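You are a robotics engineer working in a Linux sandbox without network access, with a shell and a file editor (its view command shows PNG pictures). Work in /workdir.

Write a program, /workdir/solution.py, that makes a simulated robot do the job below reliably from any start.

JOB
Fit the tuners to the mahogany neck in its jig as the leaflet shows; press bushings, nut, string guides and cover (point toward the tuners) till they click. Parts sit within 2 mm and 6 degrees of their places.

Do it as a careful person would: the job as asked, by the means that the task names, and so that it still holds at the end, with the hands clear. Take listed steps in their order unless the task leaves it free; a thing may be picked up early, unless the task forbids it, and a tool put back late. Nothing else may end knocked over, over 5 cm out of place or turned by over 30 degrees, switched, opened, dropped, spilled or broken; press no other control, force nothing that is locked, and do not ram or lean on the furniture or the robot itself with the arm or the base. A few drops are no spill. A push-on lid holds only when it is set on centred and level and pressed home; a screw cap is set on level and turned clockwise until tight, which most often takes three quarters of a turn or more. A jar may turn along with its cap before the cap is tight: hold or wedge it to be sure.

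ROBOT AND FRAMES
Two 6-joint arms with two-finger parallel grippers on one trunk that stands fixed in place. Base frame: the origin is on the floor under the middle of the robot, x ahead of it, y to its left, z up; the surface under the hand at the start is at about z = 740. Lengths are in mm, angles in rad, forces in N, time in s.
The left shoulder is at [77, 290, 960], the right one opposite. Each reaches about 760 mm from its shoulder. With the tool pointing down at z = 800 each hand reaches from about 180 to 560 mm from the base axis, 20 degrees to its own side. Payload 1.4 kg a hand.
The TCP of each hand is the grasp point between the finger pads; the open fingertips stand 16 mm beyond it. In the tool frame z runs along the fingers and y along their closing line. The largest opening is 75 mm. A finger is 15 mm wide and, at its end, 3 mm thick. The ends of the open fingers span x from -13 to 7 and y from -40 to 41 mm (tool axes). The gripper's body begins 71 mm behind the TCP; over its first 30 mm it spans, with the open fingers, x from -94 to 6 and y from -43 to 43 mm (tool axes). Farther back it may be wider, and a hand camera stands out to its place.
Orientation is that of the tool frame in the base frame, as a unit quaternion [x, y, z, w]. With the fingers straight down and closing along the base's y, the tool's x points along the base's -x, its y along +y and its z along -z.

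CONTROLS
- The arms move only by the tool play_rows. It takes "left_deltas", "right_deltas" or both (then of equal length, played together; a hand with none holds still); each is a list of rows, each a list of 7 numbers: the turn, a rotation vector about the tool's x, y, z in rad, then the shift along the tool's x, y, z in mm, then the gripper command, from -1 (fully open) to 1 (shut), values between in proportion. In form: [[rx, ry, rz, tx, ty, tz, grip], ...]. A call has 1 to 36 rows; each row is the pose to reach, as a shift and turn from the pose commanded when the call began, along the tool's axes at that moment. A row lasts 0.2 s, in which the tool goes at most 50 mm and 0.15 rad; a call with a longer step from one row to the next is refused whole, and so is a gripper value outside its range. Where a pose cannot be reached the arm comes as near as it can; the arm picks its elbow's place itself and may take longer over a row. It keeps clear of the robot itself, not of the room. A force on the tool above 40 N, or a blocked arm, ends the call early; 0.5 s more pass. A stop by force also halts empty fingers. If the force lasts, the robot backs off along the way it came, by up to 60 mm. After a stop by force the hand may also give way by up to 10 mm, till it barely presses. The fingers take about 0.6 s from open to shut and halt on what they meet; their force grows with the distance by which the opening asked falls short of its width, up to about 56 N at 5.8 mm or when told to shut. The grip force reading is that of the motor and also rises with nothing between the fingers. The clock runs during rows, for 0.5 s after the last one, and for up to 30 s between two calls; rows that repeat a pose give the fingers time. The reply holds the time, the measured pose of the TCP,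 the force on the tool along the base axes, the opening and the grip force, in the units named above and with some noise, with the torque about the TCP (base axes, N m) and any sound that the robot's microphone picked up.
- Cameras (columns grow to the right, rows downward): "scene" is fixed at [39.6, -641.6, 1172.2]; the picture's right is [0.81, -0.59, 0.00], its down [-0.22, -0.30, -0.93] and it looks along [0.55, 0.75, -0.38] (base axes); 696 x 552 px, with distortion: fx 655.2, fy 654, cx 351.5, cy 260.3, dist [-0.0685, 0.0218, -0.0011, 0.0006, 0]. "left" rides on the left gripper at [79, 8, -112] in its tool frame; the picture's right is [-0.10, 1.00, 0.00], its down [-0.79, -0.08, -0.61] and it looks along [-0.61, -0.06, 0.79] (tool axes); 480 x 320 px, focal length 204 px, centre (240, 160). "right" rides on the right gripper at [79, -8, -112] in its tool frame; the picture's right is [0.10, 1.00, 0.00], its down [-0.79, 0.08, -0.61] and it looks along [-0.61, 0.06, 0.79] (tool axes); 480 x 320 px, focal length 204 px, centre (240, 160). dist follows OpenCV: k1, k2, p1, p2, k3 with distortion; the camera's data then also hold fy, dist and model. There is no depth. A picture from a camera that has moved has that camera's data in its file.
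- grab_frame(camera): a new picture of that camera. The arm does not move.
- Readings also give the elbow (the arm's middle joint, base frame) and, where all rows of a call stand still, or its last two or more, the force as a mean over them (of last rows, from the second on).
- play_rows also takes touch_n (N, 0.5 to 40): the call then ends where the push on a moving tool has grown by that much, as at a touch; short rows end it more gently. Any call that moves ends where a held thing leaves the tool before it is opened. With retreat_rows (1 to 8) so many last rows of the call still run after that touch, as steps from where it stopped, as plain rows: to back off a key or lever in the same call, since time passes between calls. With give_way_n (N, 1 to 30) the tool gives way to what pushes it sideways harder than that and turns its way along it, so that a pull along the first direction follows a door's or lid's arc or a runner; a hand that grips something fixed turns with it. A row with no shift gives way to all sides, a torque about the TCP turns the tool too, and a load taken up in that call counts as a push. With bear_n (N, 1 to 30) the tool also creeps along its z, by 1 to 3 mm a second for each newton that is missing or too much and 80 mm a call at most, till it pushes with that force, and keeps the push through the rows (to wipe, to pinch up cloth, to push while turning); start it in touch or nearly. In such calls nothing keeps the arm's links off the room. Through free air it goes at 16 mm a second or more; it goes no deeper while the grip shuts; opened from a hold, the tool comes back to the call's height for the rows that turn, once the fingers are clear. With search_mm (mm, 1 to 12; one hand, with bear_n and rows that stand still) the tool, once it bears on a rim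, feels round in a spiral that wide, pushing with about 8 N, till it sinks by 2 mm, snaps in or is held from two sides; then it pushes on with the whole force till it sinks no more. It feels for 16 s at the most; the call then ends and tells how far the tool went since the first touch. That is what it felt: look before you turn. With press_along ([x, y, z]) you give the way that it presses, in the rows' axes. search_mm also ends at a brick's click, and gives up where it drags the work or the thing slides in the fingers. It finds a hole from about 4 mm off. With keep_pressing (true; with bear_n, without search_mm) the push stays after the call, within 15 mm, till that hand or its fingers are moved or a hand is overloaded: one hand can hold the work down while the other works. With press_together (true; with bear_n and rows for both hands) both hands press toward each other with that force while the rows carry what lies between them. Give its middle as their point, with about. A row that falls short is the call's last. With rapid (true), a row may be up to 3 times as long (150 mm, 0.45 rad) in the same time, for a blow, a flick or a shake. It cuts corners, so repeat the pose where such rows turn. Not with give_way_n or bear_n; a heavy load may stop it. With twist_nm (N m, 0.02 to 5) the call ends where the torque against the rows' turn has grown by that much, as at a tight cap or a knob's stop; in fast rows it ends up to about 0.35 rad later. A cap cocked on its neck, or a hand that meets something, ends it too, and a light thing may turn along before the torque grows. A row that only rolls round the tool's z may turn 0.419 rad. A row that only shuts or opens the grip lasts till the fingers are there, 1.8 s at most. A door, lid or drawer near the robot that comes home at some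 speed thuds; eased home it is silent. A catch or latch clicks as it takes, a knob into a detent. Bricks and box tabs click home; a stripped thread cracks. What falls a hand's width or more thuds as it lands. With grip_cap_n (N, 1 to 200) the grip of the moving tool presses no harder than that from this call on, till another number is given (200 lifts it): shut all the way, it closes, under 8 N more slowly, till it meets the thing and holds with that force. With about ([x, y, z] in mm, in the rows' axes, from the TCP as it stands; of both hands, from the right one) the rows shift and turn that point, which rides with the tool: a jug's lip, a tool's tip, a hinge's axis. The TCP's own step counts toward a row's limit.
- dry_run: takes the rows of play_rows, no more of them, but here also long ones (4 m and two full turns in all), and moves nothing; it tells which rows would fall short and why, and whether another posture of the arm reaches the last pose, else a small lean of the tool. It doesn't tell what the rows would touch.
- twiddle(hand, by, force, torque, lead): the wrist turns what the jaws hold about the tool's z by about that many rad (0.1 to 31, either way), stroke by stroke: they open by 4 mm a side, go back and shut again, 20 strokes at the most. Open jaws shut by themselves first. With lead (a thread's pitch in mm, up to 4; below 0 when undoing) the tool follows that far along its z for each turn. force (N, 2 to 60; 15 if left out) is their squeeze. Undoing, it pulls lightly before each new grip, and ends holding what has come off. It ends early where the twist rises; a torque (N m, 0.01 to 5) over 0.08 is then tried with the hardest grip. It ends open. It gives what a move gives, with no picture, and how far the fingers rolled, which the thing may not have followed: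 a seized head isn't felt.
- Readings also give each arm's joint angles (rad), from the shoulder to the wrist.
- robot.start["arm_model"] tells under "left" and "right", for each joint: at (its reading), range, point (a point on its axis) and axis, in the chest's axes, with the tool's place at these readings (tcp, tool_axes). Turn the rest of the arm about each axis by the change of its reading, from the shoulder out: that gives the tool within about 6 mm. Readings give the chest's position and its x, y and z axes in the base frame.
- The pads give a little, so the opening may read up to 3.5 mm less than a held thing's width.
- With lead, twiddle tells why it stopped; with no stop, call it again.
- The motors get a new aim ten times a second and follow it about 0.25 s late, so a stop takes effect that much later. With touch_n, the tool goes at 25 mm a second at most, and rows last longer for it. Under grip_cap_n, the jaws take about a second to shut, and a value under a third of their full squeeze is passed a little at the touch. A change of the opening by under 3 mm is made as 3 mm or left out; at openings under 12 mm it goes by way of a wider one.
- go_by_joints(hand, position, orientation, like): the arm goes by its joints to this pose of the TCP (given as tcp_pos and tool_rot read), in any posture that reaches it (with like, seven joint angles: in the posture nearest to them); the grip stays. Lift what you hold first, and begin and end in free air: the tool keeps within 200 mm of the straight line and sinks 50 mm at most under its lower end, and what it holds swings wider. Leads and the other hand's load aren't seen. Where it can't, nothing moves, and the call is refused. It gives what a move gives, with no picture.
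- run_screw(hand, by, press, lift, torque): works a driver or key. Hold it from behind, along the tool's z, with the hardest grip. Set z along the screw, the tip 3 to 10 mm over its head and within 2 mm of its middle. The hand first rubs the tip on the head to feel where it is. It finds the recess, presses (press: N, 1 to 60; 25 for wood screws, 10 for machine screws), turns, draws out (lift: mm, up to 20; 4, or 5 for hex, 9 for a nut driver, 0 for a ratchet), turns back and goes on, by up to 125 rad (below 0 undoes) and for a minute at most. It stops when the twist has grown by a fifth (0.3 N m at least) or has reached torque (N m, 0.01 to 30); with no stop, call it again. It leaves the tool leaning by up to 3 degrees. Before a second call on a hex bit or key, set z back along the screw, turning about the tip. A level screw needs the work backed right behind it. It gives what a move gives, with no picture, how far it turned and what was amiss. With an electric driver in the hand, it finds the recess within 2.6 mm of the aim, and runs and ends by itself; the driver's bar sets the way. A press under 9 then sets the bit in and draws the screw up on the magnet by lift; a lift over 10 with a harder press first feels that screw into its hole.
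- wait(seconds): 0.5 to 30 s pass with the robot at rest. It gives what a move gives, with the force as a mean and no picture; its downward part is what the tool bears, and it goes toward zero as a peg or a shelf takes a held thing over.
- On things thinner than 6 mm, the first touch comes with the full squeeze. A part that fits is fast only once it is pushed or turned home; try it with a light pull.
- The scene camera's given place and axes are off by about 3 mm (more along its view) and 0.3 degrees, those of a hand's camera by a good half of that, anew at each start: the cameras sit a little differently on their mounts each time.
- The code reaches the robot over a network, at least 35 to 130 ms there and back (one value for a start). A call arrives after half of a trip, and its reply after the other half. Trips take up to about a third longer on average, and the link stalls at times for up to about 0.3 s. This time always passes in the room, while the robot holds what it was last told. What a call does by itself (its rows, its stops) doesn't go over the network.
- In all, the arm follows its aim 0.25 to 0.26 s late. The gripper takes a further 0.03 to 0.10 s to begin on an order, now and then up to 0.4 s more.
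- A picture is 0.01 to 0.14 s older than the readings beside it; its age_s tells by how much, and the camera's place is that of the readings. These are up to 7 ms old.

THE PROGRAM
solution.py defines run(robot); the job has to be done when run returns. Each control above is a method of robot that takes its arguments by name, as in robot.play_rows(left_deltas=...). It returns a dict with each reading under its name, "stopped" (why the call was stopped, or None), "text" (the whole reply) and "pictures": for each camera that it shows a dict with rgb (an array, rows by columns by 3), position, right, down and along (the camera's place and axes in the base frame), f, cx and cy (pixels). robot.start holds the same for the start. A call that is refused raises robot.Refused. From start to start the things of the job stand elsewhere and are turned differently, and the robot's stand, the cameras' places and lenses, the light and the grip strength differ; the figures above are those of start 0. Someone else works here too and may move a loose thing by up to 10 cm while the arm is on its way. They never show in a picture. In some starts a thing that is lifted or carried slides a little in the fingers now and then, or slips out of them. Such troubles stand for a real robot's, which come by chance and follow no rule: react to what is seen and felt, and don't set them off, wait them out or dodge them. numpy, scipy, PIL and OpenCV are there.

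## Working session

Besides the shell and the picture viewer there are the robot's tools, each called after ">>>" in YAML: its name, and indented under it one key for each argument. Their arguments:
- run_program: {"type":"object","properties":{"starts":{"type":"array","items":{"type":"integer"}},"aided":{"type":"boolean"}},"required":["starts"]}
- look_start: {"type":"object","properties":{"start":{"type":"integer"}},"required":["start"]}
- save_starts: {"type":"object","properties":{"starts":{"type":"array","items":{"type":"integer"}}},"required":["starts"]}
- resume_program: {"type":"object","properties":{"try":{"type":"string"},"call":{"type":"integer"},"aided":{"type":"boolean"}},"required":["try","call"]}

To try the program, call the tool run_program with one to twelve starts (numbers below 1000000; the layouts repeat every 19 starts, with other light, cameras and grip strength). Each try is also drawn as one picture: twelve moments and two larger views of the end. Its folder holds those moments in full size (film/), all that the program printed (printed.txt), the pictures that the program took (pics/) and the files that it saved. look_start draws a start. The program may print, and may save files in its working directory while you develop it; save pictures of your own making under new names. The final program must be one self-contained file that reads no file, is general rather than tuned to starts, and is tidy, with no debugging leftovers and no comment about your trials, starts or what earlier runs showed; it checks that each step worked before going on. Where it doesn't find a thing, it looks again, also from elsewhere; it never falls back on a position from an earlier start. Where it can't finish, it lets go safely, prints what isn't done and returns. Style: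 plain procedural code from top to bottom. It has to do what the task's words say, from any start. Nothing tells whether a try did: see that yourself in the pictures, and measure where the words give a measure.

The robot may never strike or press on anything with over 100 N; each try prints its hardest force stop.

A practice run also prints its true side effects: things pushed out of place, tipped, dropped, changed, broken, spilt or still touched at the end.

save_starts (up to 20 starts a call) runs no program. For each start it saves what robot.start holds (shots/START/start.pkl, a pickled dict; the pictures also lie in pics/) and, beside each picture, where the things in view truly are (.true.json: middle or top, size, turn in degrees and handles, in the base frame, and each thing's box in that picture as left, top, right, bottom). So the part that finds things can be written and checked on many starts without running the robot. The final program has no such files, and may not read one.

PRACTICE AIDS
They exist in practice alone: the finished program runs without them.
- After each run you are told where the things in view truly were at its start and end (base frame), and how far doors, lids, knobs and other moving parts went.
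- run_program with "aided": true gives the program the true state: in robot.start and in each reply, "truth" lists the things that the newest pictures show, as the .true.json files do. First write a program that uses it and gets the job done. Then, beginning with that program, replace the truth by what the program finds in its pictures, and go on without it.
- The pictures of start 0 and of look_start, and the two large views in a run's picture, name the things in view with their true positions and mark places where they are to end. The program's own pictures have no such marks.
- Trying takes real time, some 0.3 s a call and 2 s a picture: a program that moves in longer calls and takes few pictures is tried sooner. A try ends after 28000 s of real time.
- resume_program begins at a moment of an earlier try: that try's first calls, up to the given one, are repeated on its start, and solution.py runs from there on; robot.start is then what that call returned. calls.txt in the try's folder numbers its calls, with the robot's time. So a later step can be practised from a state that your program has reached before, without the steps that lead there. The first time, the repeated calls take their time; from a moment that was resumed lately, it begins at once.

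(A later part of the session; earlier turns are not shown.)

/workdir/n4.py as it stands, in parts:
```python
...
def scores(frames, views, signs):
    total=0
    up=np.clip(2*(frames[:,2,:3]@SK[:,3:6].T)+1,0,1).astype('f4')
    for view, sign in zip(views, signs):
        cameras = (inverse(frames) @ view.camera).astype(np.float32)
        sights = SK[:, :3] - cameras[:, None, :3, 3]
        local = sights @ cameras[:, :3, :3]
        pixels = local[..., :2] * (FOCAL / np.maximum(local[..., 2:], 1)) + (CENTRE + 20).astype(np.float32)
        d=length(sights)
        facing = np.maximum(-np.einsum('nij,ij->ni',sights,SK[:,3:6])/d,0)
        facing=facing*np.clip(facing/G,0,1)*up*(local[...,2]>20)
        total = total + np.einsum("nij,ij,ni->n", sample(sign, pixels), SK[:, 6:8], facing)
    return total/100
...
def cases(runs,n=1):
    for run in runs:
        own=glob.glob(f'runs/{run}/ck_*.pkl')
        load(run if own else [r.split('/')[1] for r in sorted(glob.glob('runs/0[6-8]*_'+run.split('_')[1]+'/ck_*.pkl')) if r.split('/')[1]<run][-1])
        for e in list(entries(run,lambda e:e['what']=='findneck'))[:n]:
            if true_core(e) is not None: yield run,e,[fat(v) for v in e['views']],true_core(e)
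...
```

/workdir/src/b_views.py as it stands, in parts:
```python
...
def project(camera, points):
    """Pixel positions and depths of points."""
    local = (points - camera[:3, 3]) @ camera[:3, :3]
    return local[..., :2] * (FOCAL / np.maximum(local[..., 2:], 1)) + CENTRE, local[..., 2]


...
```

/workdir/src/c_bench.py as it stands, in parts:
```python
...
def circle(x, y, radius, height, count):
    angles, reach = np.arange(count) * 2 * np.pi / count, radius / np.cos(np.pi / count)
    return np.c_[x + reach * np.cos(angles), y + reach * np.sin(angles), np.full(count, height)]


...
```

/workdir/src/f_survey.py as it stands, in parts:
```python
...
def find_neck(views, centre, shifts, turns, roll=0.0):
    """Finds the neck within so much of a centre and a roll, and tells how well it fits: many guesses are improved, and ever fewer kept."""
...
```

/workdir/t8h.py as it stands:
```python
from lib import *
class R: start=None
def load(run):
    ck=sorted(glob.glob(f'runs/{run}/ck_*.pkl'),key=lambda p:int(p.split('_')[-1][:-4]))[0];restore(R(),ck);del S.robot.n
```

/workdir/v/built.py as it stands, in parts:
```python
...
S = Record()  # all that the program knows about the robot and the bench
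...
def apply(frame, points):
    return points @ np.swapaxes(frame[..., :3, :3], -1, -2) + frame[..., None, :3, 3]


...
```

```bash
cd /workdir && cat src/c_bench.py; diff src/f_survey.py src_bak_091/f_survey.py
```

```text
# ---------------------------------------------------------------- the bench and its landmarks

TABLE, TABLE_FRONT = 740.0, -210.0
# Slabs as (body, centre x, centre y, half width, half length, top).
SLABS = {"jig": ("jig", 0, 239.2, 52, 316.3, 754), "nest": ("jig", 0, 0, 35.8, 62.1, 765),
         "cork": ("jig", 0, 518, 36, 26, 770), "strip": ("strip", 0, 0, 24, 260, 749),
         "board": ("board", 0, 0, 130, 75, 749)}
# Surfaces whose edges are landmarks: the colour channel that falls across the edge, the least and
# greatest tone (red, blue, brightness) just inside it, and whether only its far edges will do.
SURFACES = {"jig": (1, 0, 0, 0.25, -9, -0.1, 9, -0.03, 9, 0), "nest": (-1, 0, 1, -9, 0.35, -9, 9, 9, 9, 0),
            "cork": (1, 0, 0, 0.45, -9, -0.4, 9, 9, 9, 0), "strip": (1, 0, 0, 0.36, -9, -0.8, 9, 9, 0.45, 0),
            "board": (1, 0, 0, 0.36, -9, -0.8, 9, 9, 0.45, 0), "mahogany": (1, 0, 0, 0.6, -9, -1.1, 9, 9, 0.3, 0),
            "fret": (1, 0, 0, 0.15, -0.2, -0.3, 0.7, 0.4, 9, 0), "rosewood": (0, -1, 0, 0.2, -0.05, -1.7, 0.9, 0.6, -0.3, 1)}

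# The neck's frame has its origin under the headstock, midway between the middle post holes.
HEAD_TOP, FINGERBOARD_TOP, NECK_BALANCE, NECK_END = 14.0, 26.0, 255.0, 545.2
NECK_CORE = np.array([0, NECK_BALANCE, 15])  # the middle of the shank where the neck balances
POSTS = [(x, y) for y in (-40, 0, 40) for x in (21, -21)]
GUIDE_HOLES = [(19, 70.2), (-19, 70.2)]
CAVITY = (4.0, 63, 85)  # half width, from, to
NUT_EDGE = 105.9
HEAD_SIDE = [(0, -72.2), (38.7, -61), (37.2, -20), (36.7, 20), (36.5, 50), (35, 62), (32.5, 73), (28.7, 83), (24, 93)]


def outline_marks(body, surface, corners, spacing, closed=True):
    """Landmarks along a level outline that has the surface on its left, seen from above."""
    corners, rows = np.array(corners, float), []
    for start, end in zip(corners, np.roll(corners, -1, 0) if closed else corners[1:]):
        count = max(round(length(end - start) / spacing), 1)
        for share in (np.arange(count) + 0.5) / count:
            rows.append(np.r_[start + share * (end - start), unit(end - start), SURFACES[surface],
                              list(BODY_STATE).index(body)])
    return np.array(rows)


def rectangle(x, y, wide, long, height):
    return [[x + i * wide, y + j * long, height] for i, j in ((-1, -1), (1, -1), (1, 1), (-1, 1))]


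def circle(x, y, radius, height, count):
    angles, reach = np.arange(count) * 2 * np.pi / count, radius / np.cos(np.pi / count)
    return np.c_[x + reach * np.cos(angles), y + reach * np.sin(angles), np.full(count, height)]


def bench_marks():
    return np.vstack([outline_marks(body, name, rectangle(*slab), 4 if name == "nest" else 6)
                      for name, (body, *slab) in SLABS.items()])


def neck_half_width(y):
    return 21.5 + (y - NUT_EDGE) * 6 / (NECK_END - NUT_EDGE)


def neck_marks():
    side = [(x, y, HEAD_TOP) for x, y in HEAD_SIDE]
    holes = [circle(x, y, 4.8, HEAD_TOP, 12) for x, y in POSTS] + [circle(x, y, 2.25, HEAD_TOP, 8) for x, y in GUIDE_HOLES]
    holes.append(rectangle(0, (CAVITY[1] + CAVITY[2]) / 2, CAVITY[0], (CAVITY[2] - CAVITY[1]) / 2, HEAD_TOP))
    frets = NUT_EDGE + 610 * (1 - 2 ** (-np.arange(22) / 12))
    marks = [outline_marks("neck", "mahogany", [(-x, y, z) for x, y, z in side[:0:-1]] + side, 5, False)]
    marks += [outline_marks("neck", "mahogany", hole[::-1], 3) for hole in holes]
    marks += [outline_marks("neck", "fret", [(-15 * k, y - 1.3 * k, FINGERBOARD_TOP + 0.6), (15 * k, y - 1.3 * k, FINGERBOARD_TOP + 0.6)], 8, False)
              for y in frets[1:] for k in (1, -1)]
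    marks += [outline_marks("neck", "fret", circle(0, frets[n - 1:n + 1].mean(), 3.5, FINGERBOARD_TOP, 8), 9) for n in (3, 5, 7, 9, 15, 17, 19)]
    marks.append(outline_marks("neck", "rosewood", [(k * neck_half_width(y), y, FINGERBOARD_TOP) for k, y in (
        (1, NUT_EDGE), (1, NECK_END), (-1, NECK_END), (-1, NUT_EDGE))], 7, False))
    return np.vstack(marks)


def expect_body(name, frame, spread, pivot=(0, 0, 0)):
    """Starts over with a body that is thought to lie about here."""
    part = BODY_STATE[name]
    S.body[name], S.state[part], S.spread[part], S.spread[:, part] = frame, 0, 0, 0
    disturb(name, spread, pivot)


def disturb(name, spread, pivot=(0, 0, 0), riders=()):
    """Allows that a body, with those that ride on it, may have been turned about a point of it, and shifted, by so much."""
    modes, centre = np.zeros((STATE_SIZE, 6)), (S.body[name] @ np.r_[pivot, 1])[:3]
    for each in (name, *riders):
        modes[BODY_STATE[each]] = np.eye(6)
        modes[BODY_STATE[each]][3:, :3] = np.cross(centre - S.body[each][:3, 3], np.eye(3)).T
    S.spread += modes * np.square(spread) @ modes.T


def match_marks(view, camera, points, tangents, marks, reach):
    """Seeks each landmark across its edge; gives its error in pixels and whether it was found."""
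    pixels, normals, _, _ = edge_geometry(camera, points, tangents)
    steps = np.arange(-np.ceil(reach.max()) - 3, np.ceil(reach.max()) + 3.1, 0.5)
    line = pixels[:, None] + normals[:, None] * steps[:, None]
    channel = np.sum(sample(view.rgb, line) * marks[:, None, 6:9], -1)
    tone = np.roll(sample(view.tone, line), 3, 1)
    fall = np.roll(channel, 2, 1) - np.roll(channel, -2, 1)
    good = np.all((tone > marks[:, None, 9:12]) & (tone < marks[:, None, 12:15]), -1) & (fall > 10)
    inner, outer = np.roll(channel, 3, 1), np.roll(channel, -4, 1)
    good &= (inner - outer > 0.2 * np.maximum(abs(inner), abs(outer))) & (abs(steps) <= reach[:, None])
    good &= sample(view.mask, line, cv2.INTER_NEAREST) == 0
    error, merit = best_peaks(fall, good * fall * np.exp(-(steps / reach[:, None]) ** 2), steps)
    return error, merit > 0


def locate(view, widest):
    """Corrects the camera's pose and the filter by the landmarks in a picture.

    The landmarks that are surest come first; as they pin the pose down, the others come in reach.
    """
    arm, names = S.arm[view.hand], list(BODY_STATE)
    modes = np.zeros((30, STATE_SIZE))
    modes[:6, ARM_STATE[view.hand]] = error_modes(view.hand, arm.reading, arm.angles, arm.slack)
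    modes[6:, 68:] = np.eye(24)
    prior = inverse(modes @ S.spread @ modes.T + 1e-12 * np.eye(30))
    start = true_camera(view.hand, arm.reading, arm.angles, arm.slack)
    hub = (start @ inverse(arm.mount))[:3, 3]
    twists, normal, marks = np.zeros(30), prior, S.marks
    owner = marks[:, 16].astype(int)
    for stage in range(8):
        camera = twisted(start, twists[:6], hub)
        frames = np.array([twisted(S.body[name], twists[6 + 6 * k:12 + 6 * k]) for k, name in enumerate(names)])[owner]
        points = np.einsum("nij,nj->ni", frames[:, :3, :3], marks[:, :3]) + frames[:, :3, 3]
        tangents = np.einsum("nij,nj->ni", frames[:, :3, :3], marks[:, 3:6])
        pixels, _, gain, depth = edge_geometry(camera, points, tangents)
        slopes = np.zeros((len(marks), 30))
        slopes[:, :6] = -np.c_[np.cross(points - hub, gain), gain]
        for k in range(4):
            slopes[:, 6 + 6 * k:12 + 6 * k] = np.c_[np.cross(points - frames[:, :3, 3], gain), gain] * (owner == k)[:, None]
        doubt = np.sqrt(np.sum(slopes @ inverse(normal) * slopes, 1))
        seen = (depth > 30) & (depth < 480) & np.all((pixels > 3) & (pixels < (476, 316)), 1) & (doubt < widest)
        outward = np.cross(tangents, Z)
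        seen &= (np.sum(gain * outward, 1) > 0.25) & (sample(view.mask, pixels, cv2.INTER_NEAREST) == 0)
        seen &= (marks[:, 15] == 0) | (np.sum(outward * (points - camera[:3, 3]), 1) > 0)
        if seen.sum() < 8:
            return view
        reach = np.maximum(3 * doubt[seen], max(5 - stage / 2, 2))
        error, found = match_marks(view, camera, points[seen], tangents[seen], marks[seen], reach)
        slopes, error, scale = slopes[seen][found], error[found], np.maximum(reach[found] / 6, 0.3)
        step = np.zeros(30)
        for _ in range(4):
            weight = (0.02 if stage < 4 else 0.15) / (scale**2 + (error - slopes @ step) ** 2)
            normal = prior + slopes.T * weight @ slopes
            step = np.linalg.solve(normal, slopes.T @ (weight * error) - prior @ twists)
        twists += step
        if stage >= 4 and reach.max() < 4 and abs(slopes @ step).max(initial=0) < 0.3:
            break
    matched = owner[seen][found][abs(error - slopes @ step) < 0.7]
    view.matches, view.neck_matches = len(matched), np.sum(matched == names.index("neck"))
    if view.matches < 25:
        return view
    spreading = S.spread @ modes.T @ prior
    S.state += spreading @ twists
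    S.spread -= spreading @ (inverse(prior) - inverse(normal)) @ spreading.T
    S.spread = (S.spread + S.spread.T) / 2
    for name in names:
        S.body[name], S.state[BODY_STATE[name]] = twisted(S.body[name], S.state[BODY_STATE[name]]), 0
    view.camera = true_camera(view.hand, arm.reading, arm.angles, arm.slack)
    return view


def look(hand, widest=9.0):
    """Takes a picture and places it by the landmarks whose doubt is less than so many pixels."""
    return locate(snap(hand), widest)


def nest_in(view):
    """The middle of the blue nest in the bench frame as this view has it, or None."""
    blue = ((view.tone[..., 1] > 0.35) & (view.tone[..., 2] > -1.1) & (view.tone[..., 0] < 0.05)).astype(np.uint8)
    count, labels, stats, _ = cv2.connectedComponentsWithStats(cv2.morphologyEx(blue, cv2.MORPH_OPEN, np.ones((3, 3))))
    if count < 2 or stats[1:, 4].max() < 150:
        return None
    points = on_level(view.camera, np.argwhere(labels == 1 + stats[1:, 4].argmax())[:, ::-1], 762)
    return np.percentile(points, [2, 98], axis=0).mean(0) * [1, 1, 0]


def anchor(view):
    """Ties this arm's errors to the nest, which the view has to show whole."""
    arm, middle = S.arm[view.hand], nest_in(view)
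    if middle is None:
        raise Setback("the nest isn't in view")
    modes = np.zeros((6, STATE_SIZE))
    modes[:, ARM_STATE[view.hand]] = error_modes(view.hand, arm.reading, arm.angles, arm.slack)
    lever = middle + 762 * Z - (view.camera @ inverse(arm.mount))[:3, 3]
    sight = middle + 762 * Z - view.camera[:3, 3]
    slopes = (np.eye(3) - np.outer(sight / sight[2], Z))[:2] @ np.c_[np.cross(np.eye(3), lever).T, np.eye(3)] @ modes
    gain = S.spread @ slopes.T @ inverse(slopes @ S.spread @ slopes.T + 9 * np.eye(2))
    S.state -= gain @ middle[:2]
    S.spread -= gain @ slopes @ S.spread
    return locate(view, 9.0)


def centre_origin():
    """Moves the bench's place in the base frame by what the errors of both arms' feet have in common."""
    common = S.state[FEET].mean(0)
    S.origin, S.state[FEET] = S.origin - np.r_[common, 0], S.state[FEET] - common


def expect_bench():
    """What is known of the bench before the first look: its layout, but not quite its place."""
    S.marks = bench_marks()
    expect_body("strip", pose(position=(-129.5, 187.5, 0)), [1e-5, 1e-5, 0.02, 7, 7, 0.01])
    expect_body("board", pose(position=(0, -187, 0)), [1e-5, 1e-5, 0.05, 8, 8, 0.01])
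    expect_body("neck", pose(position=(132, 0, 0)), [1e-5] * 6)
    expect_body("jig", np.eye(4), [1e-5] * 6)
    for both in FEET.T:
        S.spread[np.ix_(both, both)] += 20.0**2
55,56c55
< # Tones of mahogany in the light, of mahogany in the shade and of rosewood, and how far they vary.
< NECK_WOODS = (((0.67, -0.05, -0.25), (0.08, 0.1, 0.6)), ((0.78, -0.25, -0.8), (0.1, 0.16, 0.5)), ((0.39, 0.1, -0.7), (0.07, 0.06, 0.5)))
---
> NECK_WOODS = (((0.67, -0.05, -0.25), (0.08, 0.1, 0.6)), ((0.37, 0.1, -0.7), (0.06, 0.06, 0.45)))  # tones, and how far they vary
60,63c59,61
<     """Points on and round the neck: how each counts for mahogany, for rosewood and for a bright spot, and from where it is seen."""
<     top = [(x, y, HEAD_TOP, 0, 0, -3) for x, y in POSTS]
<     top += [(0, y, FINGERBOARD_TOP, 0, 0, 3) for y in (187.5, 245.3, 297, 343, 452.5, 481.3, 506.5)]
<     shank, flanks = [(neck_half_width(y), y) for y in np.linspace(115, 535, 12)], []
---
>     """Points on and round the neck, and how each counts for mahogany, for rosewood and for a bright spot."""
>     rows = [(x, y, HEAD_TOP, 0, 0, -3) for x, y in POSTS]
>     rows += [(0, y, FINGERBOARD_TOP, 0, 0, 3) for y in (187.5, 245.3, 297, 343, 452.5, 481.3, 506.5)]
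66,74c64,68
<             top += [(side * (x + gap), y, HEAD_TOP, sign, 0, 0) for x, y in HEAD_SIDE[1:]]
<             top += [(side * 12, -68 - gap, HEAD_TOP, sign, 0, 0)]
<             top += [(side * (x + gap), y, FINGERBOARD_TOP, 0, sign, 0) for x, y in shank]
<             top += [(side * 12, y, FINGERBOARD_TOP, 0, sign, 0) for y in (NUT_EDGE - gap, NECK_END + gap)]
<         flank = [row for x, y in HEAD_SIDE[1:] for row in ((x, y, 3.5, 1, 0), (x, y, 10.5, 1, 0), (x, y, -4, -0.7, 0), (-x, y, 19, -0.7, 0))]
<         flank += [row for x, y in shank for row in ((x, y, 23, -0.3, 1), (x - 1, y, 16, 1, -0.3), (x - 5, y, 9, 0.5, 0), (x, y, 30, -0.7, 0), (10, y, -7, -0.4, 0))]
<         flank += [(x, y + gap * way, z, sign, 0) for x, y, way in ((38, -61, -1), (27, NECK_END, 1)) for z in (4, 10) for gap, sign in ((-5, 1), (12, -1))]
<         flanks += [(side * x, *rest, 0, side, 0, 0) for x, *rest in flank]
<     return np.vstack([np.c_[top, np.tile(Z, (len(top), 1))], flanks])
---
>             rows += [(side * (x + gap), y, HEAD_TOP, sign, 0, 0) for x, y in HEAD_SIDE[1:]]
>             rows += [(side * 12, -68 - gap, HEAD_TOP, sign, 0, 0)]
>             rows += [(side * (neck_half_width(y) + gap), y, FINGERBOARD_TOP, 0, sign, 0) for y in np.linspace(115, 535, 12)]
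>             rows += [(side * 12, y, FINGERBOARD_TOP, 0, sign, 0) for y in (NUT_EDGE - gap, NECK_END + gap)]
>     return np.array(rows)
80c74
<     lit, shaded, rosewood = (np.exp(-np.sum(((tone - mean) / spread) ** 2, -1) / 2) - 0.25 for mean, spread in NECK_WOODS)
---
>     woods = [np.exp(-np.sum(((tone - mean) / spread) ** 2, -1) / 2) - 0.25 for mean, spread in NECK_WOODS]
82,83c76
<     signs = np.dstack([np.maximum(lit, shaded), rosewood, spots]) * (view.mask == 0)[..., None]
<     return np.pad(signs, ((20, 20), (20, 20), (0, 0))).astype(np.float32)
---
>     return np.pad(np.dstack([*woods, spots]) * (view.mask == 0)[..., None], ((20, 20), (20, 20), (0, 0))).astype(np.float32)
88c81,82
<     pattern, scores = neck_pattern().astype(np.float32), 0
---
>     pattern = neck_pattern()
>     places, scores = apply(frames, pattern[:, :3]).astype(np.float32), 0
90,95c84,86
<         cameras = (inverse(frames) @ view.camera).astype(np.float32)
<         sights = pattern[:, :3] - cameras[:, None, :3, 3]
<         local = sights @ cameras[:, :3, :3]
<         pixels = local[..., :2] * (FOCAL / np.maximum(local[..., 2:], 1)) + (CENTRE + 20).astype(np.float32)
<         facing = np.clip(-2 * np.sum(sights * pattern[:, 6:], -1) / length(sights) - 0.5, 0, 1) * (local[..., 2] > 20)
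<         scores = scores + np.einsum("nij,ij,ni->n", sample(sign, pixels), pattern[:, 3:6], facing)
---
>         pixels, depth = project(view.camera, places)
>         facing = np.clip(2 * np.einsum("nij,nj->ni", unit(view.camera[:3, 3] - places), frames[:, :3, 2]) - 0.2, 0, 1) * (depth > 20)
>         scores = scores + np.einsum("nij,ij,ni->n", sample(sign, pixels + 20), pattern[:, 3:], facing)
100c91
<     """Finds the neck within so much of a centre and a roll, and tells how well it fits: many guesses are improved, and ever fewer kept."""
---
>     """Finds the neck within so much of a centre and a roll: many guesses are improved, and ever fewer kept."""
106c97
<         frames = pose(turn(changes[:, :3] * [1, 0, 1]) @ turn(np.outer(changes[:, 1] + roll, Y)), centre + changes[:, 3:]) @ pose(position=-NECK_CORE)
---
>         frames = pose(turn(changes[:, :3] + roll * Y), centre + changes[:, 3:]) @ pose(position=-NECK_BALANCE * Y)
108c99
<         score = np.concatenate([neck_scores(batch, views, blurred) for batch in np.array_split(frames, 32)])
---
>         score = np.concatenate([neck_scores(batch, views, blurred) for batch in np.array_split(frames, 16)])
115d105
<     return score.max()
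129c119
<     find_neck(views, (135, 250, 764 + NECK_CORE[2]), (60, 60, 1), (0.002, 0.005, 0.1))
---
>     find_neck(views, (135, 250, 764), (60, 60, 1), (0.002, 0.005, 0.1))
```

```bash
cd /workdir && sed -e 's|facing=facing\*np.clip(facing/G,0,1)\*up\*(local\[...,2\]>20)|facing=facing*np.clip(facing/G,0,1)*(up if UP else 1)*(local[...,2]>20)*(250/d)**2|' -e 's|^BIAS=|UP=int(os.environ.get("U",0));BIAS=|' n4.py > n5.py && grep -n "UP" n5.py | head; (B=0.3 G=0.05 python n5.py 1 092_start209 094_start209 095_start209 097_start209 078_start3 > o1.txt 2>&1 &) ; B=0.3 G=0.05 U=1 python n5.py 1 092_start209 094_start209 095_start209 097_start209 078_start3; sleep 3; cat o1.txt
```

```text
22:UP=int(os.environ.get("U",0));BIAS=float(os.environ.get('B',0.4));G=float(os.environ.get('G',0.2))
39:        facing=facing*np.clip(facing/G,0,1)*(up if UP else 1)*(local[...,2]>20)*(250/d)**2
442
092_start209 518 true [ 57. 237. 773.  50.   1.] got [ 60.2 215.2 776. ] [-0.9 50.   0.6] score 269 16s
094_start209 501 true [ 61. 235. 767.  28.   0.] got [ 57.6 244.  774.9] [-0.4 31.7  1. ] score 247 16s
095_start209 499 true [ 49. 235. 781.   5.  -2.] got [ 52.6 241.3 782.4] [-0.5 10.4 -2.2] score 451 15s
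097_start209 502 true [ 70. 232. 777.   2.   3.] got [ 74.4 237.4 778. ] [-0.4  2.8  2.3] score 482 15s
078_start3 529 true [ 70. 237. 770.  38.   0.] got [ 64.5 242.6 770.3] [-1.  40.8 -0.5] score 313 17s
442
092_start209 518 true [ 57. 237. 773.  50.   1.] got [ 60.7 215.6 777.1] [-0.8 46.7  0.5] score 268 16s
094_start209 501 true [ 61. 235. 767.  28.   0.] got [ 65.6 242.4 768.1] [-1.7 31.  -1.3] score 252 16s
095_start209 499 true [ 49. 235. 781.   5.  -2.] got [ 53.7 242.3 781.3] [-0.5  9.5 -2.3] score 457 15s
097_start209 502 true [ 70. 232. 777.   2.   3.] got [ 74.3 237.3 778.2] [-0.3  2.5  2.3] score 488 15s
078_start3 529 true [ 70. 237. 770.  38.   0.] got [ 65.1 242.5 769.8] [-1.  40.4 -0.6] score 316 17s
```

```bash
cd /workdir && cat > n6.py <<'E'
from n5 import *
def draw(V,F,name='v/a.png'):
    ims=[]
    for v in V:
        im=np.clip(v.rgb*(110/max(v.rgb.mean(),40)),0,255).astype('uint8')[...,::-1].copy()
        P=apply(F,SK[:,:3]);N=SK[:,3:6]@F[:3,:3].T
        px,d=project(v.camera,P);f=np.sum(N*(v.camera[:3,3]-P),1)>0
        for p,r in zip(px[f&(d>20)],SK[f&(d>20),7]): cv2.circle(im,tuple(np.clip(p,-99,999).astype(int)),1,(255,255,0) if r else (0,255,255),-1)
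        ims.append(im)
    while len(ims)%4: ims.append(ims[0]*0)
    cv2.imwrite(name,np.vstack([np.hstack(ims[i:i+4]) for i in range(0,len(ims),4)]))
if __name__=='__main__':
  for run,e,V,T in cases(sys.argv[1:],1):
    S.setbacks=1
    sc=find_neck(V,(T[0]+30,255,780),(110,110,25),(0.07,1.1,0.4),0.4)
    draw(V,S.body['neck']);print([(v.hand,v.matches,v.camera[:3,3].round()) for v in V])
E
B=0.3 G=0.05 U=1 python n6.py 092_start209
```

```text
[('left', 145, array([-128.,  158.,  920.])), ('left', 64, array([-68., 160., 885.])), ('left', 2, array([-53., 267., 918.])), ('left', 106, array([-114.,  266.,  948.])), ('left', 46, array([-114.,  406.,  947.])), ('left', 6, array([-52., 401., 918.])), ('right', 56, array([ -69., -151.,  883.])), ('right', 194, array([-103., -143.,  945.]))]
```

View /workdir/v/a.png

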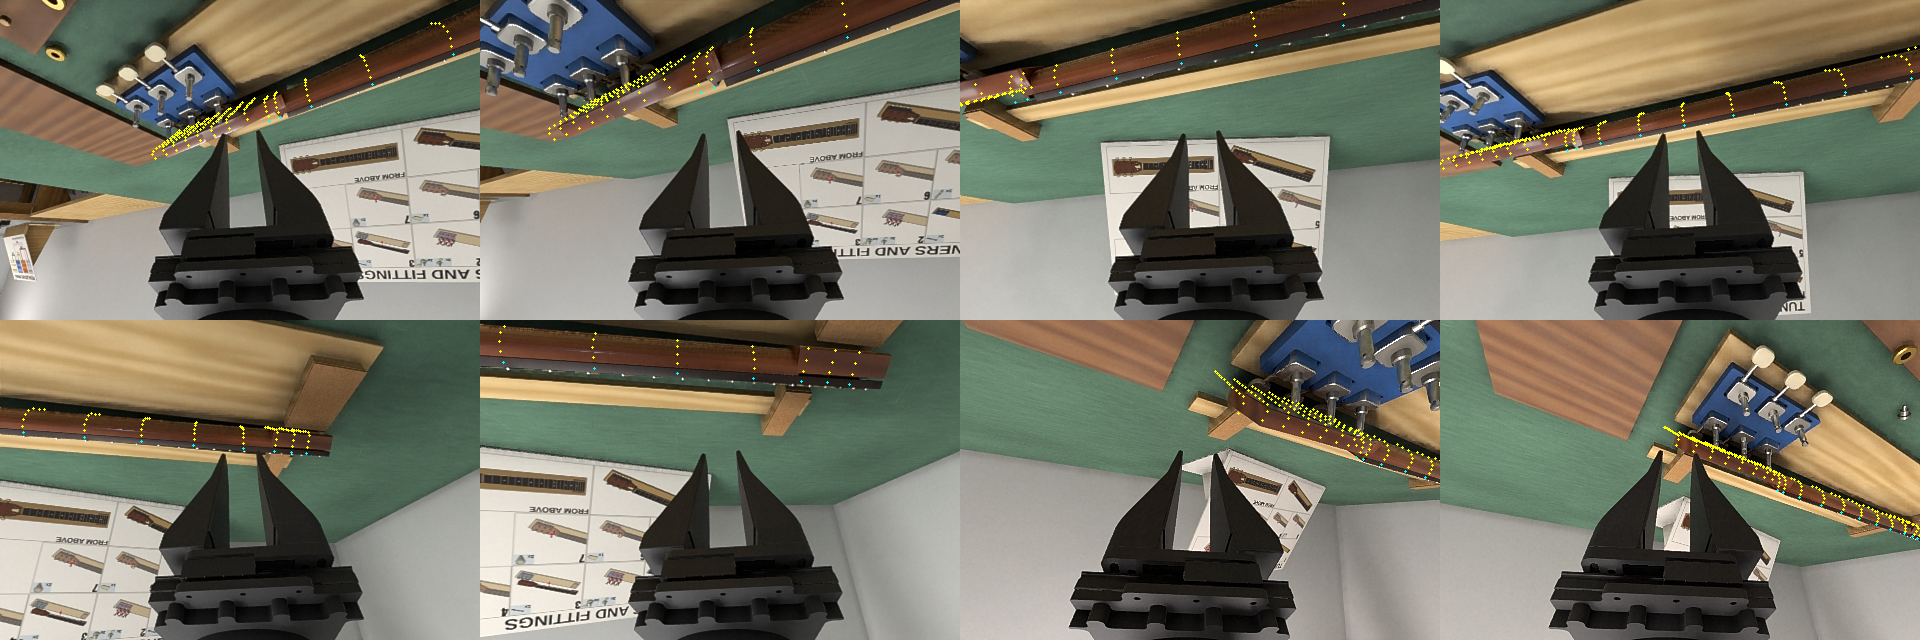

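```bash
cd /workdir && cat src/e_motion.py
```

```text
# ---------------------------------------------------------------- moving the arms

STIFFNESS = np.array([80, 80, 80, 10, 10, 10]) * 1e3  # of the joints, in N mm a rad
PRELOAD = 5.0  # the force with which the tool stays on a part between two pushes
MOST_STRAIN = 0.183  # in rad; an arm whose big joints are wound up farther counts as blocked
WINDUP_LIMITS = np.array([0.015, 0.015, 0.015, 0.04, 0.04, 0.04])
TRUNK = np.array([(0, 0, 829), (148, 425, 27)])  # the middle and the half sizes of the shelf, in the base frame
# Balls that enclose the gripper: centre, radius, and the share of the opening by which each moves outward.
GRIPPER_BALLS = np.array([(87, 0, -126, 25, 0), (-21, 11, -71, 45, 0), (-52, 0, -150, 42, 0), (-101, 29, -50, 5, 0),
                          (0, 0, 3, 21, 0.5), (-15, -8, -35, 41, 0.5), (-82, 13, -67, 26, 0.5),
                          (6, 9, -17, 17, 0.5), (6, 14, -29, 17, 0.5), (6, 19, -41, 17, 0.5), (6, 23, -55, 17, 0.5)])
PARKED = {"left": pose(pointing_down(0.6), (250, 500, 930)), "right": pose(pointing_down(-0.6), (250, -520, 930))}


def other(hand):
    return HANDS[hand == "left"]


def reach_cost(hand, tools):
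    """How awkward these tool poses are for the arm; infinite where it can't take them."""
    angles = joint_angles(hand, shifted(tools, S.origin))
    offsets = S.state[ARM_STATE[hand]][:6]
    room = np.minimum(angles - offsets - LOWER, UPPER - angles + offsets).min(-1)
    stretch = 5 * np.maximum(1.55 - angles[..., 2], 0) ** 2 + 60 * np.maximum(0.65 - angles[..., 2], 0)
    return np.where((room > 0.06) & (angles[..., 2] > 0.45), stretch + 12 * np.maximum(0.3 - room, 0) ** 2, np.inf)


def body_cost(hand, tools, openings=25.0, margin=0.0):
    """A penalty for poses that, by the arm's readings, bring the gripper near the shelf in front of the robot's shoulders."""
    centres = GRIPPER_BALLS[:, :3] + np.reshape(openings, (-1, 1, 1)) * GRIPPER_BALLS[:, 4:] * Y
    points = apply(shifted(tools, S.origin), np.concatenate([centres, centres * [1, -1, 1]], 1))
    near = points[..., 0].min(-1) < TRUNK[1, 0] + 80
    if near.any():
        probe = pose(pointing_down(), tools[near][:, :3, 3].mean(0))
        points = points + (reading_for(hand, probe) - shifted(probe, S.origin))[:3] @ [0, 0, -70, 1]
    beyond = abs(points - TRUNK[0]) - TRUNK[1]
    room = (length(np.maximum(beyond, 0)) + np.minimum(beyond.max(-1), 0) - np.tile(GRIPPER_BALLS[:, 3], 2)).min(-1) - margin
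    return np.where(room > 0, (np.maximum(17 - room, 0) / 6) ** 2, np.inf)


def with_lag(hand, reading, angles, lag):
    """The command that lies ahead of a reading by these joint angles, and by those that bear the load."""
    axes, points, frame = joint_axes(hand, angles)
    strain = np.cross(axes, reading[:3, 3] - points)[:, 2] * S.arm[hand].load / STIFFNESS
    return joint_axes(hand, angles + lag + strain)[2] @ inverse(frame) @ reading


def relax(hand):
    """Takes the arm's command to be just what it reads."""
    arm = S.arm[hand]
    arm.lag, arm.windup, arm.command = np.zeros(6), np.zeros(6), arm.reading


def command_of(hand):
    """The command that rows have to start from, so that it can't creep far ahead of a tool that is held back."""
    arm = S.arm[hand]
    expected = with_lag(hand, arm.reading, arm.angles, arm.lag + arm.windup)
    if arm.load or arm.command is None:
        arm.command = expected
    surplus = twist_between(expected, arm.command)
    return twisted(expected, surplus * (1 - 9 / max(length(surplus * [100, 100, 100, 1, 1, 1]), 9)))


def rows_for(hand, start, commands):
    steps = inverse(start) @ np.array(commands)
    turns = turn_of(steps)
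    for before, vector in zip(turns, turns[1:]):
        if length(vector - before) > np.pi:
            vector -= 2 * np.pi * unit(vector)
    return np.c_[turns, steps[:, :3, 3], np.full(len(steps), S.arm[hand].grip)].tolist()


def play(hand, rows, **options):
    """Plays rows, and notices when a part leaves the fingers."""
    steps = np.vstack([np.r_[np.zeros(6), rows[0][6]], rows])
    splits = np.maximum(length(np.diff(steps[:, :3], axis=0)) / 0.14, length(np.diff(steps[:, 3:6], axis=0)) / 45).astype(int) + 1
    rows = np.vstack([np.linspace(before, row, count + 1)[1:] for before, row, count in zip(steps, steps[1:], splits)])[:36]
    reply = call("play_rows", **{hand + "_deltas": rows.tolist()}, **options)
    take_readings(reply)
    if S.arm[hand].angles[2] < 0.9:  # a stretched arm goes on swinging for a while
        take_readings(call("wait", seconds=1.0))
    if reply["stopped"]:
        relax(hand)
    elif "out of reach" in reply["text"] or S.arm[hand].command is None:
        S.arm[hand].command = None
    else:
        S.arm[hand].command = S.arm[hand].command @ pose(turn(rows[-1, :3]), rows[-1, 3:6])
    for each in HANDS:
        check_grip(each)
    return reply


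def falls_short(hand, rows):
    return "fall short" in call("dry_run", **{hand + "_deltas": rows})["text"]


def check_grip(hand):
    arm = S.arm[hand]
    if arm.held and not max(arm.held.width - 4.5, 2.5) < arm.width < arm.held.width + 2.5:
        note("lost", width=arm.width, at=tool_pose(hand)[:3, 3])
        kind, arm.held, arm.load = arm.held.kind, None, 0.0
        S.missed_at = None if kind == "neck" else tool_pose(hand)[:3, 3]
        raise Setback(f"the {kind} isn't in the fingers as it should be")


def friction_band(angles):
    """How far each joint trails its command while it turns; the shoulder's friction grows with its load."""
    spread = UPPER_ARM * np.sin(angles[1]) + FOREARM * np.sin(angles[1] + angles[2] - ELBOW_BEND)
    return np.array([0.004, 0.004 + 2.4e-5 * spread, 0.0085, 0.0065, 0.006, 0.005])


def follow(hand, readings, **options):
    """Leads the arm through these readings, allowing for the friction in its joints.

    arm.lag tells where each joint's command stands in the band within which the joint sticks,
    and arm.windup how far it has gone beyond that while the tool was held up.
    """
    arm = S.arm[hand]
    path = joint_angles(hand, np.array([arm.reading, *readings]))
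    path = np.where(np.isnan(path), arm.angles, path)
    start, commands = command_of(hand), []
    for reading, before, angles in zip(readings, path, path[1:]):
        pull = np.clip(abs(angles - before) / 0.001 - 0.3, 0, 1)
        arm.lag = arm.lag + pull * (np.sign(angles - before) * friction_band(angles) - arm.lag)
        commands.append(with_lag(hand, reading, angles, arm.lag))
    arm.windup = np.zeros(6)
    return play(hand, rows_for(hand, start, commands), **options)


def jacobian(hand, point):
    """The twist about a point of the tool that each joint makes."""
    arm = S.arm[hand]
    axes, points, _ = joint_axes(hand, arm.angles)
    lever = (arm.reading @ np.r_[point, 1])[:3] - points
    return np.c_[axes, np.cross(axes, lever)].T


def nudge(hand, tool, point, stiffness, pace=3.0):
    """A small move that brings a point of the tool to its place, at the cost of a slight turn.

    Turning a joint backward is unsure, so joints that would have to are left out where others can do the job.
    """
    arm, now = S.arm[hand], tool_pose(hand)
    miss = twist_between(now @ pose(position=point), tool @ pose(position=point))
    weights = np.r_[stiffness, 1, 1, 1]
    slopes, band = jacobian(hand, point) * weights[:, None], friction_band(arm.angles)
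    best = (np.inf, None)
    for used in np.ndindex((2,) * 6):
        active = slopes * used
        step = np.linalg.solve(active.T @ active + 400 * np.eye(6), active.T @ (weights * miss))
        doubt = (0.14 * abs(np.sign(step) * band - arm.lag) + 0.0003) * used
        cost = np.sum((weights * miss - active @ step) ** 2) + np.sum((slopes * doubt) ** 2) + 400 * step @ step
        best = min(best, (cost, step), key=lambda option: option[0])
    step, start, angles = best[1], arm.reading, arm.angles
    edge = np.where(step != 0, np.sign(step) * band, arm.lag)
    lag = arm.lag + 0.8 * (edge - arm.lag)
    count, kept = int(length(miss[3:]) / pace) + 1, np.clip(arm.windup, -WINDUP_LIMITS, WINDUP_LIMITS) * (miss[5] < 0.5)
    commands = [with_lag(hand, start, angles, lag + kept + step * (k + 1) / count) for k in range(count)]
    reply = play(hand, rows_for(hand, command_of(hand), commands))
    moved = arm.angles - angles
    note("nudge", ask=(step * 1e3).round().astype(int).tolist(), got=(moved * 1e3).round().astype(int).tolist(), surplus=twist_between(with_lag(hand, arm.reading, arm.angles, edge), arm.reading if arm.command is None else arm.command))
    if not reply["stopped"]:
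        ahead = lag + step - moved
        arm.lag = np.where((moved * step > 0) & (abs(moved) > 0.0015), edge, np.clip(ahead, -band, band))
        held_up = slopes[5] @ (moved - step) > min(1.0, -0.6 * miss[5]) and miss[5] < -0.5
        arm.windup = (kept + ahead - arm.lag) * held_up
    return reply


def press(hand, point, peaks):
    """Pushes straight down through a point of the tool and eases off again, harder each time, until something clicks.

    Each joint is wound up by just the torque that it has to bear, so that the soft wrist doesn't fold.
    """
    arm = S.arm[hand]
    start, angles, strain = arm.reading, arm.angles, -jacobian(hand, point)[5] / STIFFNESS
    command = command_of(hand)
    peaks = np.unique(np.minimum(peaks, MOST_STRAIN / abs(strain[:3]).max()))
    swells = [PRELOAD + (peak - PRELOAD) * np.sin(np.linspace(0, np.pi, 30)) for peak in peaks]
    for forces in [np.linspace(0, PRELOAD, 8), *swells]:
        commands = [with_lag(hand, start, angles, arm.lag + force * strain) for force in forces]
        rows = rows_for(hand, command, commands)
        if falls_short(hand, rows):
            break
        stopped = play(hand, rows)["stopped"]
        command = arm.reading if stopped else commands[-1]
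        note("press", force=forces.max(), read=arm.force, moved=twist_between(start @ pose(position=point), arm.reading @ pose(position=point)))
        if S.clicks > 0 or stopped:
            break
    play(hand, rows_for(hand, command, straight(command, start, 10)))
    arm.lag, arm.windup = np.zeros(6), np.zeros(6)


def bear(hand, load):
    """Winds the joints up to carry this weight."""
    arm = S.arm[hand]
    before = with_lag(hand, arm.reading, arm.angles, arm.lag)
    arm.load, arm.command = load, None
    play(hand, rows_for(hand, before, straight(before, with_lag(hand, arm.reading, arm.angles, arm.lag), 3)))


def straight(start, end, pace):
    twist = twist_between(start, end)
    count = int(max(length(twist[3:]) / pace, length(twist[:3]) / min(0.1, pace / 100))) + 1
    return [twisted(start, twist * k / count) for k in range(1, count + 1)]


def glide(hand, tool, pace=20.0, **options):
    """Moves the tool straight to a pose, at so many mm a row."""
    readings = straight(S.arm[hand].reading, reading_for(hand, tool), pace)
    for first in range(0, len(readings), 36):
        reply = follow(hand, readings[first:first + 36], **options)
        if reply["stopped"]:
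            break
    return reply


def miss_of(hand, tool, point=12 * Z):
    """How far a point of the tool is from where it would be in this pose."""
    return (tool @ np.r_[point, 1] - tool_pose(hand) @ np.r_[point, 1])[:3]


def settle(hand, tool, across, along, tries, point=12 * Z, pace=3.0, lever=0.0):
    """Nudges the tool until its point is so near its place, sideways and in height; a swing counts as at this lever."""
    def is_near():
        miss = miss_of(hand, tool, point)
        note("settle", miss=miss, across=across, q3=S.arm[hand].angles[2], swing=twist_between(tool_pose(hand), tool)[2] / DEG)
        return np.hypot(length(miss[:2]), lever * twist_between(tool_pose(hand), tool)[2]) < across and abs(miss[2]) < along

    for _ in range(tries):
        if is_near() or nudge(hand, tool, point, [70, 70, max(70, 2 * lever)], pace)["stopped"]:
            break
    return is_near()


def clear_height():
    """The height at which the tool, with what it holds, passes over all that is on the bench."""
    kinds = [arm.held.kind for arm in S.arm.values() if arm.held]
    return 895.0 if "neck" in kinds else 838.0 if kinds and not kinds[0].endswith("tuner") else 850.0


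def rise(hand):
    """Lifts the tool, drawing it toward the shoulder where the arm is too short."""
    tool = tool_pose(hand)
    if tool[2, 3] < clear_height() - 8:
        glide(hand, above(hand, tool, clear_height()))


def above(hand, tool, height):
    """The nearest pose at this height over a tool pose that the arm can take, clear of the robot's body."""
    inward = unit((np.array([60, 300 * SIDE[hand], 0]) - S.origin - tool[:3, 3]) * [1, 1, 0])
    lifted = shifted(tool, Z * max(height - tool[2, 3], 0))
    changes = np.array([(lean, back, 0) for back in (0, 10, 25, 50) for lean in (0, 0.1, 0.2, 0.35)] + [(0, 0, ahead) for ahead in (15, 30, 50)])
    options = np.array([twisted(lifted, np.r_[np.cross(Z, inward) * lean, inward * back + ahead * X]) for lean, back, ahead in changes])
    ways = np.array([[twisted(tool, share * twist_between(tool, option)) for share in (0.25, 0.5, 0.75, 1)] for option in options])
    crowding = np.minimum(body_cost(hand, ways, S.arm[hand].width), 30).mean(1)
    return options[np.argmin(np.minimum(reach_cost(hand, options), 50) + 0.5 * crowding + changes @ [3, 0.08, 0.02])]


def sweep(hand, tool, pace=30.0):
    """Swings the arm through free air by its joints, never lower than on a straight line."""
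    arm, goal = S.arm[hand], reading_for(hand, tool)
    start, end = arm.angles, joint_angles(hand, goal)
    if np.isnan(end).any():
        raise Setback(f"a place is out of the {hand} arm's reach")
    shares = np.linspace(0, 1, 41)
    path = np.array([joint_axes(hand, start + share * (end - start))[2] for share in shares])
    misfit = twist_between(path[0], arm.reading), twist_between(path[-1], goal)
    path = np.array([twisted(step, (1 - share) * misfit[0] + share * misfit[1]) for step, share in zip(path, shares)])
    path[:, 2, 3] = np.maximum(path[:, 2, 3], np.linspace(path[0, 2, 3], path[-1, 2, 3], 41))
    effort = np.maximum(length(np.diff(path[:, :3, 3], axis=0)) / pace, length(turn_of(inverse(path[:-1]) @ path[1:])) / (pace / 260))
    effort = np.r_[0, np.cumsum(np.maximum(effort, abs(end - start).max() / 40 / 0.12) + 1e-9)]
    count = int(effort[-1]) + 1
    places = np.interp(np.arange(1, count + 1) * effort[-1] / count, effort, np.arange(41))
    readings = [twisted(path[k], (place - k) * twist_between(path[k], path[k + 1]))
                for place, k in zip(places, np.minimum(places.astype(int), 39))]
    for first in range(0, count, 24):
        if follow(hand, readings[first:first + 24])["stopped"]:
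            raise Setback(f"the {hand} arm was stopped on its way")
    arm.command = None


def park(hand):
    if length(S.arm[hand].reading[:3, 3] - PARKED[hand][:3, 3]) > 60 and not S.arm[hand].held:
        rise(hand)
        sweep(hand, shifted(PARKED[hand], -S.origin))


def travel(hand, tool, slack=15.0):
    """Takes the tool up, across and down to within so much of a pose, with the other arm out of the way."""
    park(other(hand))
    S.active = hand
    rise(hand)
    sweep(hand, above(hand, tool, clear_height()))
    for _ in range(2):
        if length(miss_of(hand, tool)) > 5 and glide(hand, tool)["stopped"]:
            raise Setback(f"the {hand} hand was stopped")
    if length(miss_of(hand, tool)) > slack:
        raise Setback(f"the {hand} hand didn't get to its place")


def can_reach(hand, tools):
    """Asks the robot whether the arm gets through these poses without meeting the robot's body, and notes if it doesn't."""
    arm, top = S.arm[hand], above(hand, tools[0], clear_height())
    readings = [reading_for(hand, tool) for tool in (top, *straight(top, tools[0], 25), *tools[1:])]
    end = joint_angles(hand, readings[0])
    if not np.isnan(end).any():
        park(other(hand))
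        way = np.array([joint_axes(hand, angles)[2] for angles in np.linspace(arm.angles, end, 6)[1:-1]])
        way[:, 2, 3] = np.maximum(way[:, 2, 3], np.linspace(arm.reading[2, 3], readings[0][2, 3], 6)[1:-1])
        if not falls_short(hand, rows_for(hand, command_of(hand), [*way, *readings])):
            return True
    arm.refused.append((tools[-1], arm.width))
    return False


def set_fingers(hand, width, **options):
    """Opens or shuts the fingers to a width; 0 shuts them with force."""
    S.arm[hand].grip = float(np.clip(1 - width / 37.5, -1, 1))
    return play(hand, [[0, 0, 0, 0, 0, 0, S.arm[hand].grip]] * 2, **options)


def viewpoint(hand, target, distance, yaw=None, steepness=18 * DEG):
    """A tool pose from which the camera sees the target from this far, well ahead of the fingers."""
    outward = target + S.origin - [60, 300 * SIDE[hand], 0]
    wanted = np.arctan2(outward[1], outward[0]) if yaw is None else yaw
    options, costs = [], []
    for swing in np.arange(-90, 91, 15) * DEG:
        for pitch in np.arange(-20, 41, 10) * DEG:
            rotation = pointing_down(wanted + swing, pitch)
            sight = rotation @ [-np.sin(steepness), 0, np.cos(steepness)]
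            options.append(pose(rotation, target - distance * sight - rotation @ S.arm[hand].mount[:3, 3]))
            costs.append(abs(swing) + 2 * abs(pitch))
    options = np.array(options)
    options[:, 2, 3] = np.maximum(options[:, 2, 3], 825)
    nearness = np.maximum(170 - (options @ S.arm[hand].mount)[:, 0, 3] - S.origin[0], 0) / 20
    costs = costs + reach_cost(hand, options) + body_cost(hand, options, S.arm[hand].width, 10) + nearness
    return options[np.argmin(costs)], np.min(costs)
```

```bash
cd /workdir && cat src/i_job.py; cat > pf.py <<'E'
import sys,ast,glob
for f in sorted(glob.glob('src/*.py')):
    s=open(f).read()
    for n in ast.parse(s).body:
        if isinstance(n,ast.FunctionDef) and n.name in sys.argv[1:]: print('#',f);print(ast.get_source_segment(s,n));print()
E
python pf.py map_ground map_obstacles clash_cost ground_at check_grip bear set_fingers pointing_down found_in_place confirm
```

```text
# ---------------------------------------------------------------- the tuners

POCKET_FLOOR, POCKET_DEPTH, POST_OFFSET = 759.7, 5.3, 1.8
TUNER_LIMITS = (2.4, -2.0, 2.0, 4.5 * DEG)


def tuner_place(x, y):
    return "far tuner" if x > 0 else "near tuner", S.body["jig"] @ pose(turn(Z * np.pi * (x < 0)), (x, y + POST_OFFSET, POCKET_FLOOR))


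def part_at(kind, goal):
    """The part of this kind that is fitted at a goal, or None."""
    return next((part for part in S.parts if part.fitted and part.kind == kind and length(part.frame[:3, 3] - goal[:3, 3]) < 12), None)


def seat_tuner(x, y):
    part = found_in_place(*tuner_place(x, y), POCKET_DEPTH)
    if part is None:
        hand = fetch(*tuner_place(x, y))
        hold_over(hand, tuner_place(x, y)[1][None], POCKET_DEPTH + 7)
        goal = tuner_place(x, y)[1]
        lower_into(hand, goal, POCKET_DEPTH, 0)
        bring(hand, goal, 1.5, 0.7, 1)
        part = let_go(hand)
        disturb("jig", [0, 0, 0.0005, 0.2, 0.2, 0], 240 * Y)
    if not confirm(part, tuner_place(x, y)[1], POCKET_DEPTH, *TUNER_LIMITS):
        raise Setback(f"the {part.kind} doesn't sit in its place")


def seat_tuners():
    """Fills the nest, the far row first, and then looks whether all six tuners are still in place."""
    for x, y in sorted(POSTS, key=lambda post: -post[0]):
        if not part_at(*tuner_place(x, y)):
            accomplish("a tuner", seat_tuner, x, y)
            checkpoint("a tuner")
    map_obstacles()
    views = close_views(S.body["jig"][:3, 3] + 775 * Z, 50, 3)
    for x, y in POSTS:
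        part = part_at(*tuner_place(x, y))
        seen = refit(part.kind, views, part.frame, np.diag([0.02, 0.02, 0.05, 1, 1, 0.5]), star([0, 0, 0, 1.5, 1.5, 0]))
        note("seated", part=seen, off=twist_between(tuner_place(x, y)[1], seen.frame))
        part.fitted = is_there(seen) and sits_well(seen.frame, tuner_place(x, y)[1], False, *TUNER_LIMITS)
        part.frame, part.lodged = seen.frame, is_there(seen) and not part.fitted
    if not all(part_at(*tuner_place(x, y)) for x, y in POSTS):
        raise Setback("a tuner has left its place")
# src/a_base.py
def pointing_down(yaw=0.0, pitch=0.0, roll=0.0):
    """Tool orientation; a positive pitch swings the fingers away from the hand's camera."""
    return turn(Z * yaw) @ turn(-Y * pitch) @ turn(X * roll) @ np.diag([-1.0, 1, -1])

# src/d_parts.py
def map_ground():
    S.ground = np.full(MAP_SIZE, TABLE, np.float32)
    for outline, _, _, _ in ground_blocks():
        fill(S.ground, (outline[:, :2] - MAP_CORNER)[:, ::-1], float(outline[:, 2].mean()))
    S.footing = cv2.erode(S.ground, np.ones((3, 3)))

# src/d_parts.py
def ground_at(points, ground=None):
    cells = np.clip((points[..., :2] - MAP_CORNER + 0.5).astype(int), 0, np.subtract(MAP_SIZE, 1))
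    return (S.ground if ground is None else ground)[cells[..., 0], cells[..., 1]]

# src/e_motion.py
def check_grip(hand):
    arm = S.arm[hand]
    if arm.held and not max(arm.held.width - 4.5, 2.5) < arm.width < arm.held.width + 2.5:
        note("lost", width=arm.width, at=tool_pose(hand)[:3, 3])
        kind, arm.held, arm.load = arm.held.kind, None, 0.0
        S.missed_at = None if kind == "neck" else tool_pose(hand)[:3, 3]
        raise Setback(f"the {kind} isn't in the fingers as it should be")

# src/e_motion.py
def bear(hand, load):
    """Winds the joints up to carry this weight."""
    arm = S.arm[hand]
    before = with_lag(hand, arm.reading, arm.angles, arm.lag)
    arm.load, arm.command = load, None
    play(hand, rows_for(hand, before, straight(before, with_lag(hand, arm.reading, arm.angles, arm.lag), 3)))

# src/e_motion.py
def set_fingers(hand, width, **options):
    """Opens or shuts the fingers to a width; 0 shuts them with force."""
    S.arm[hand].grip = float(np.clip(1 - width / 37.5, -1, 1))
    return play(hand, [[0, 0, 0, 0, 0, 0, S.arm[hand].grip]] * 2, **options)

# src/g_plan.py
def map_obstacles(*ignored):
    """Heights of the bench and of all parts but these, widened a little and a lot."""
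    map_ground()
    heights = S.ground.copy()
    for part in S.parts:
        if part not in ignored:
            points = apply(part.frame, S.shapes[part.kind].skin[:, :3])
            cells = np.clip((points[:, :2] - MAP_CORNER + 0.5).astype(int), 0, np.subtract(MAP_SIZE, 1))
            np.maximum.at(heights, tuple(cells.T), points[:, 2])
    x, y = np.arange(MAP_SIZE[0]) + MAP_CORNER[0], np.arange(MAP_SIZE[1]) + MAP_CORNER[1]
    leaflet = TABLE + np.outer(np.clip(2.4 * (x - 205), 0, 300), y > -105)
    heights = np.maximum(heights, leaflet).astype(np.float32)
    S.obstacles = [cv2.dilate(heights, cv2.getStructuringElement(cv2.MORPH_ELLIPSE, (size, size))) for size in (3, 7, 13)]

# src/g_plan.py
def clash_cost(tools, openings, obstacles=None, stroke=OPENING):
    """How close the gripper comes to things in these poses, as it shuts by a stroke; infinite where it would touch them."""
    def gap(points, heights):
        world = apply(tools.astype(np.float32), points.astype(np.float32))
        return (world[..., 2] - ground_at(world, heights)).min(-1)

    def both(finger):
        points = finger + np.reshape(openings, (-1, 1, 1)) * Y / 2
        return np.concatenate([points, points * [1, -1, 1]], 1)

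    tight, wide, wider = obstacles or S.obstacles
    tips, near = gap(both(np.vstack([LOWER_FINGER, PAD_RIM - stroke * Y / 2])), tight), gap(both(LOWER_FINGER), wide)
    rest = np.minimum(gap(both(UPPER_FINGER), wider), gap(BODY_POINTS, wider) - 3)
    cost = 0.5 * np.maximum(1.8 - tips, 0) ** 2 + np.clip(0.5 - near, 0, 2) + 0.04 * np.maximum(8 - rest, 0) ** 2
    return np.where((tips > 0.3) & (rest > 1.5), cost, np.inf)

# src/h_handle.py
def found_in_place(kind, goal, rise):
    """After a setback: the part that has come to stand at a goal all the same, or None."""
    if not S.setbacks or any(part.lodged for part in S.parts):
        return None
    frame = measure(kind, goal, rise, 2)
    if frame is None or not sits_well(frame, goal, not S.shapes[kind].spins, 2.5, -2, rise, 9 * DEG):
        return None
    return enter(kind, frame)

# src/h_handle.py
def confirm(part, goal, rise, *limits):
    """Looks whether a part is in its place, and once more if it doesn't seem so; if not, it counts as loose again."""
    for count, reach in ((2, rise), (4, 14 if part.kind == "bushing" else rise + 3)):
        frame = measure(part.kind, goal, reach, count)
        part.fitted = frame is not None and sits_well(frame, goal, not S.shapes[part.kind].spins, *limits)
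        part.frame, part.lodged = part.frame if frame is None else frame, frame is not None and not part.fitted
        if part.fitted:
            break
    return part.fitted
```

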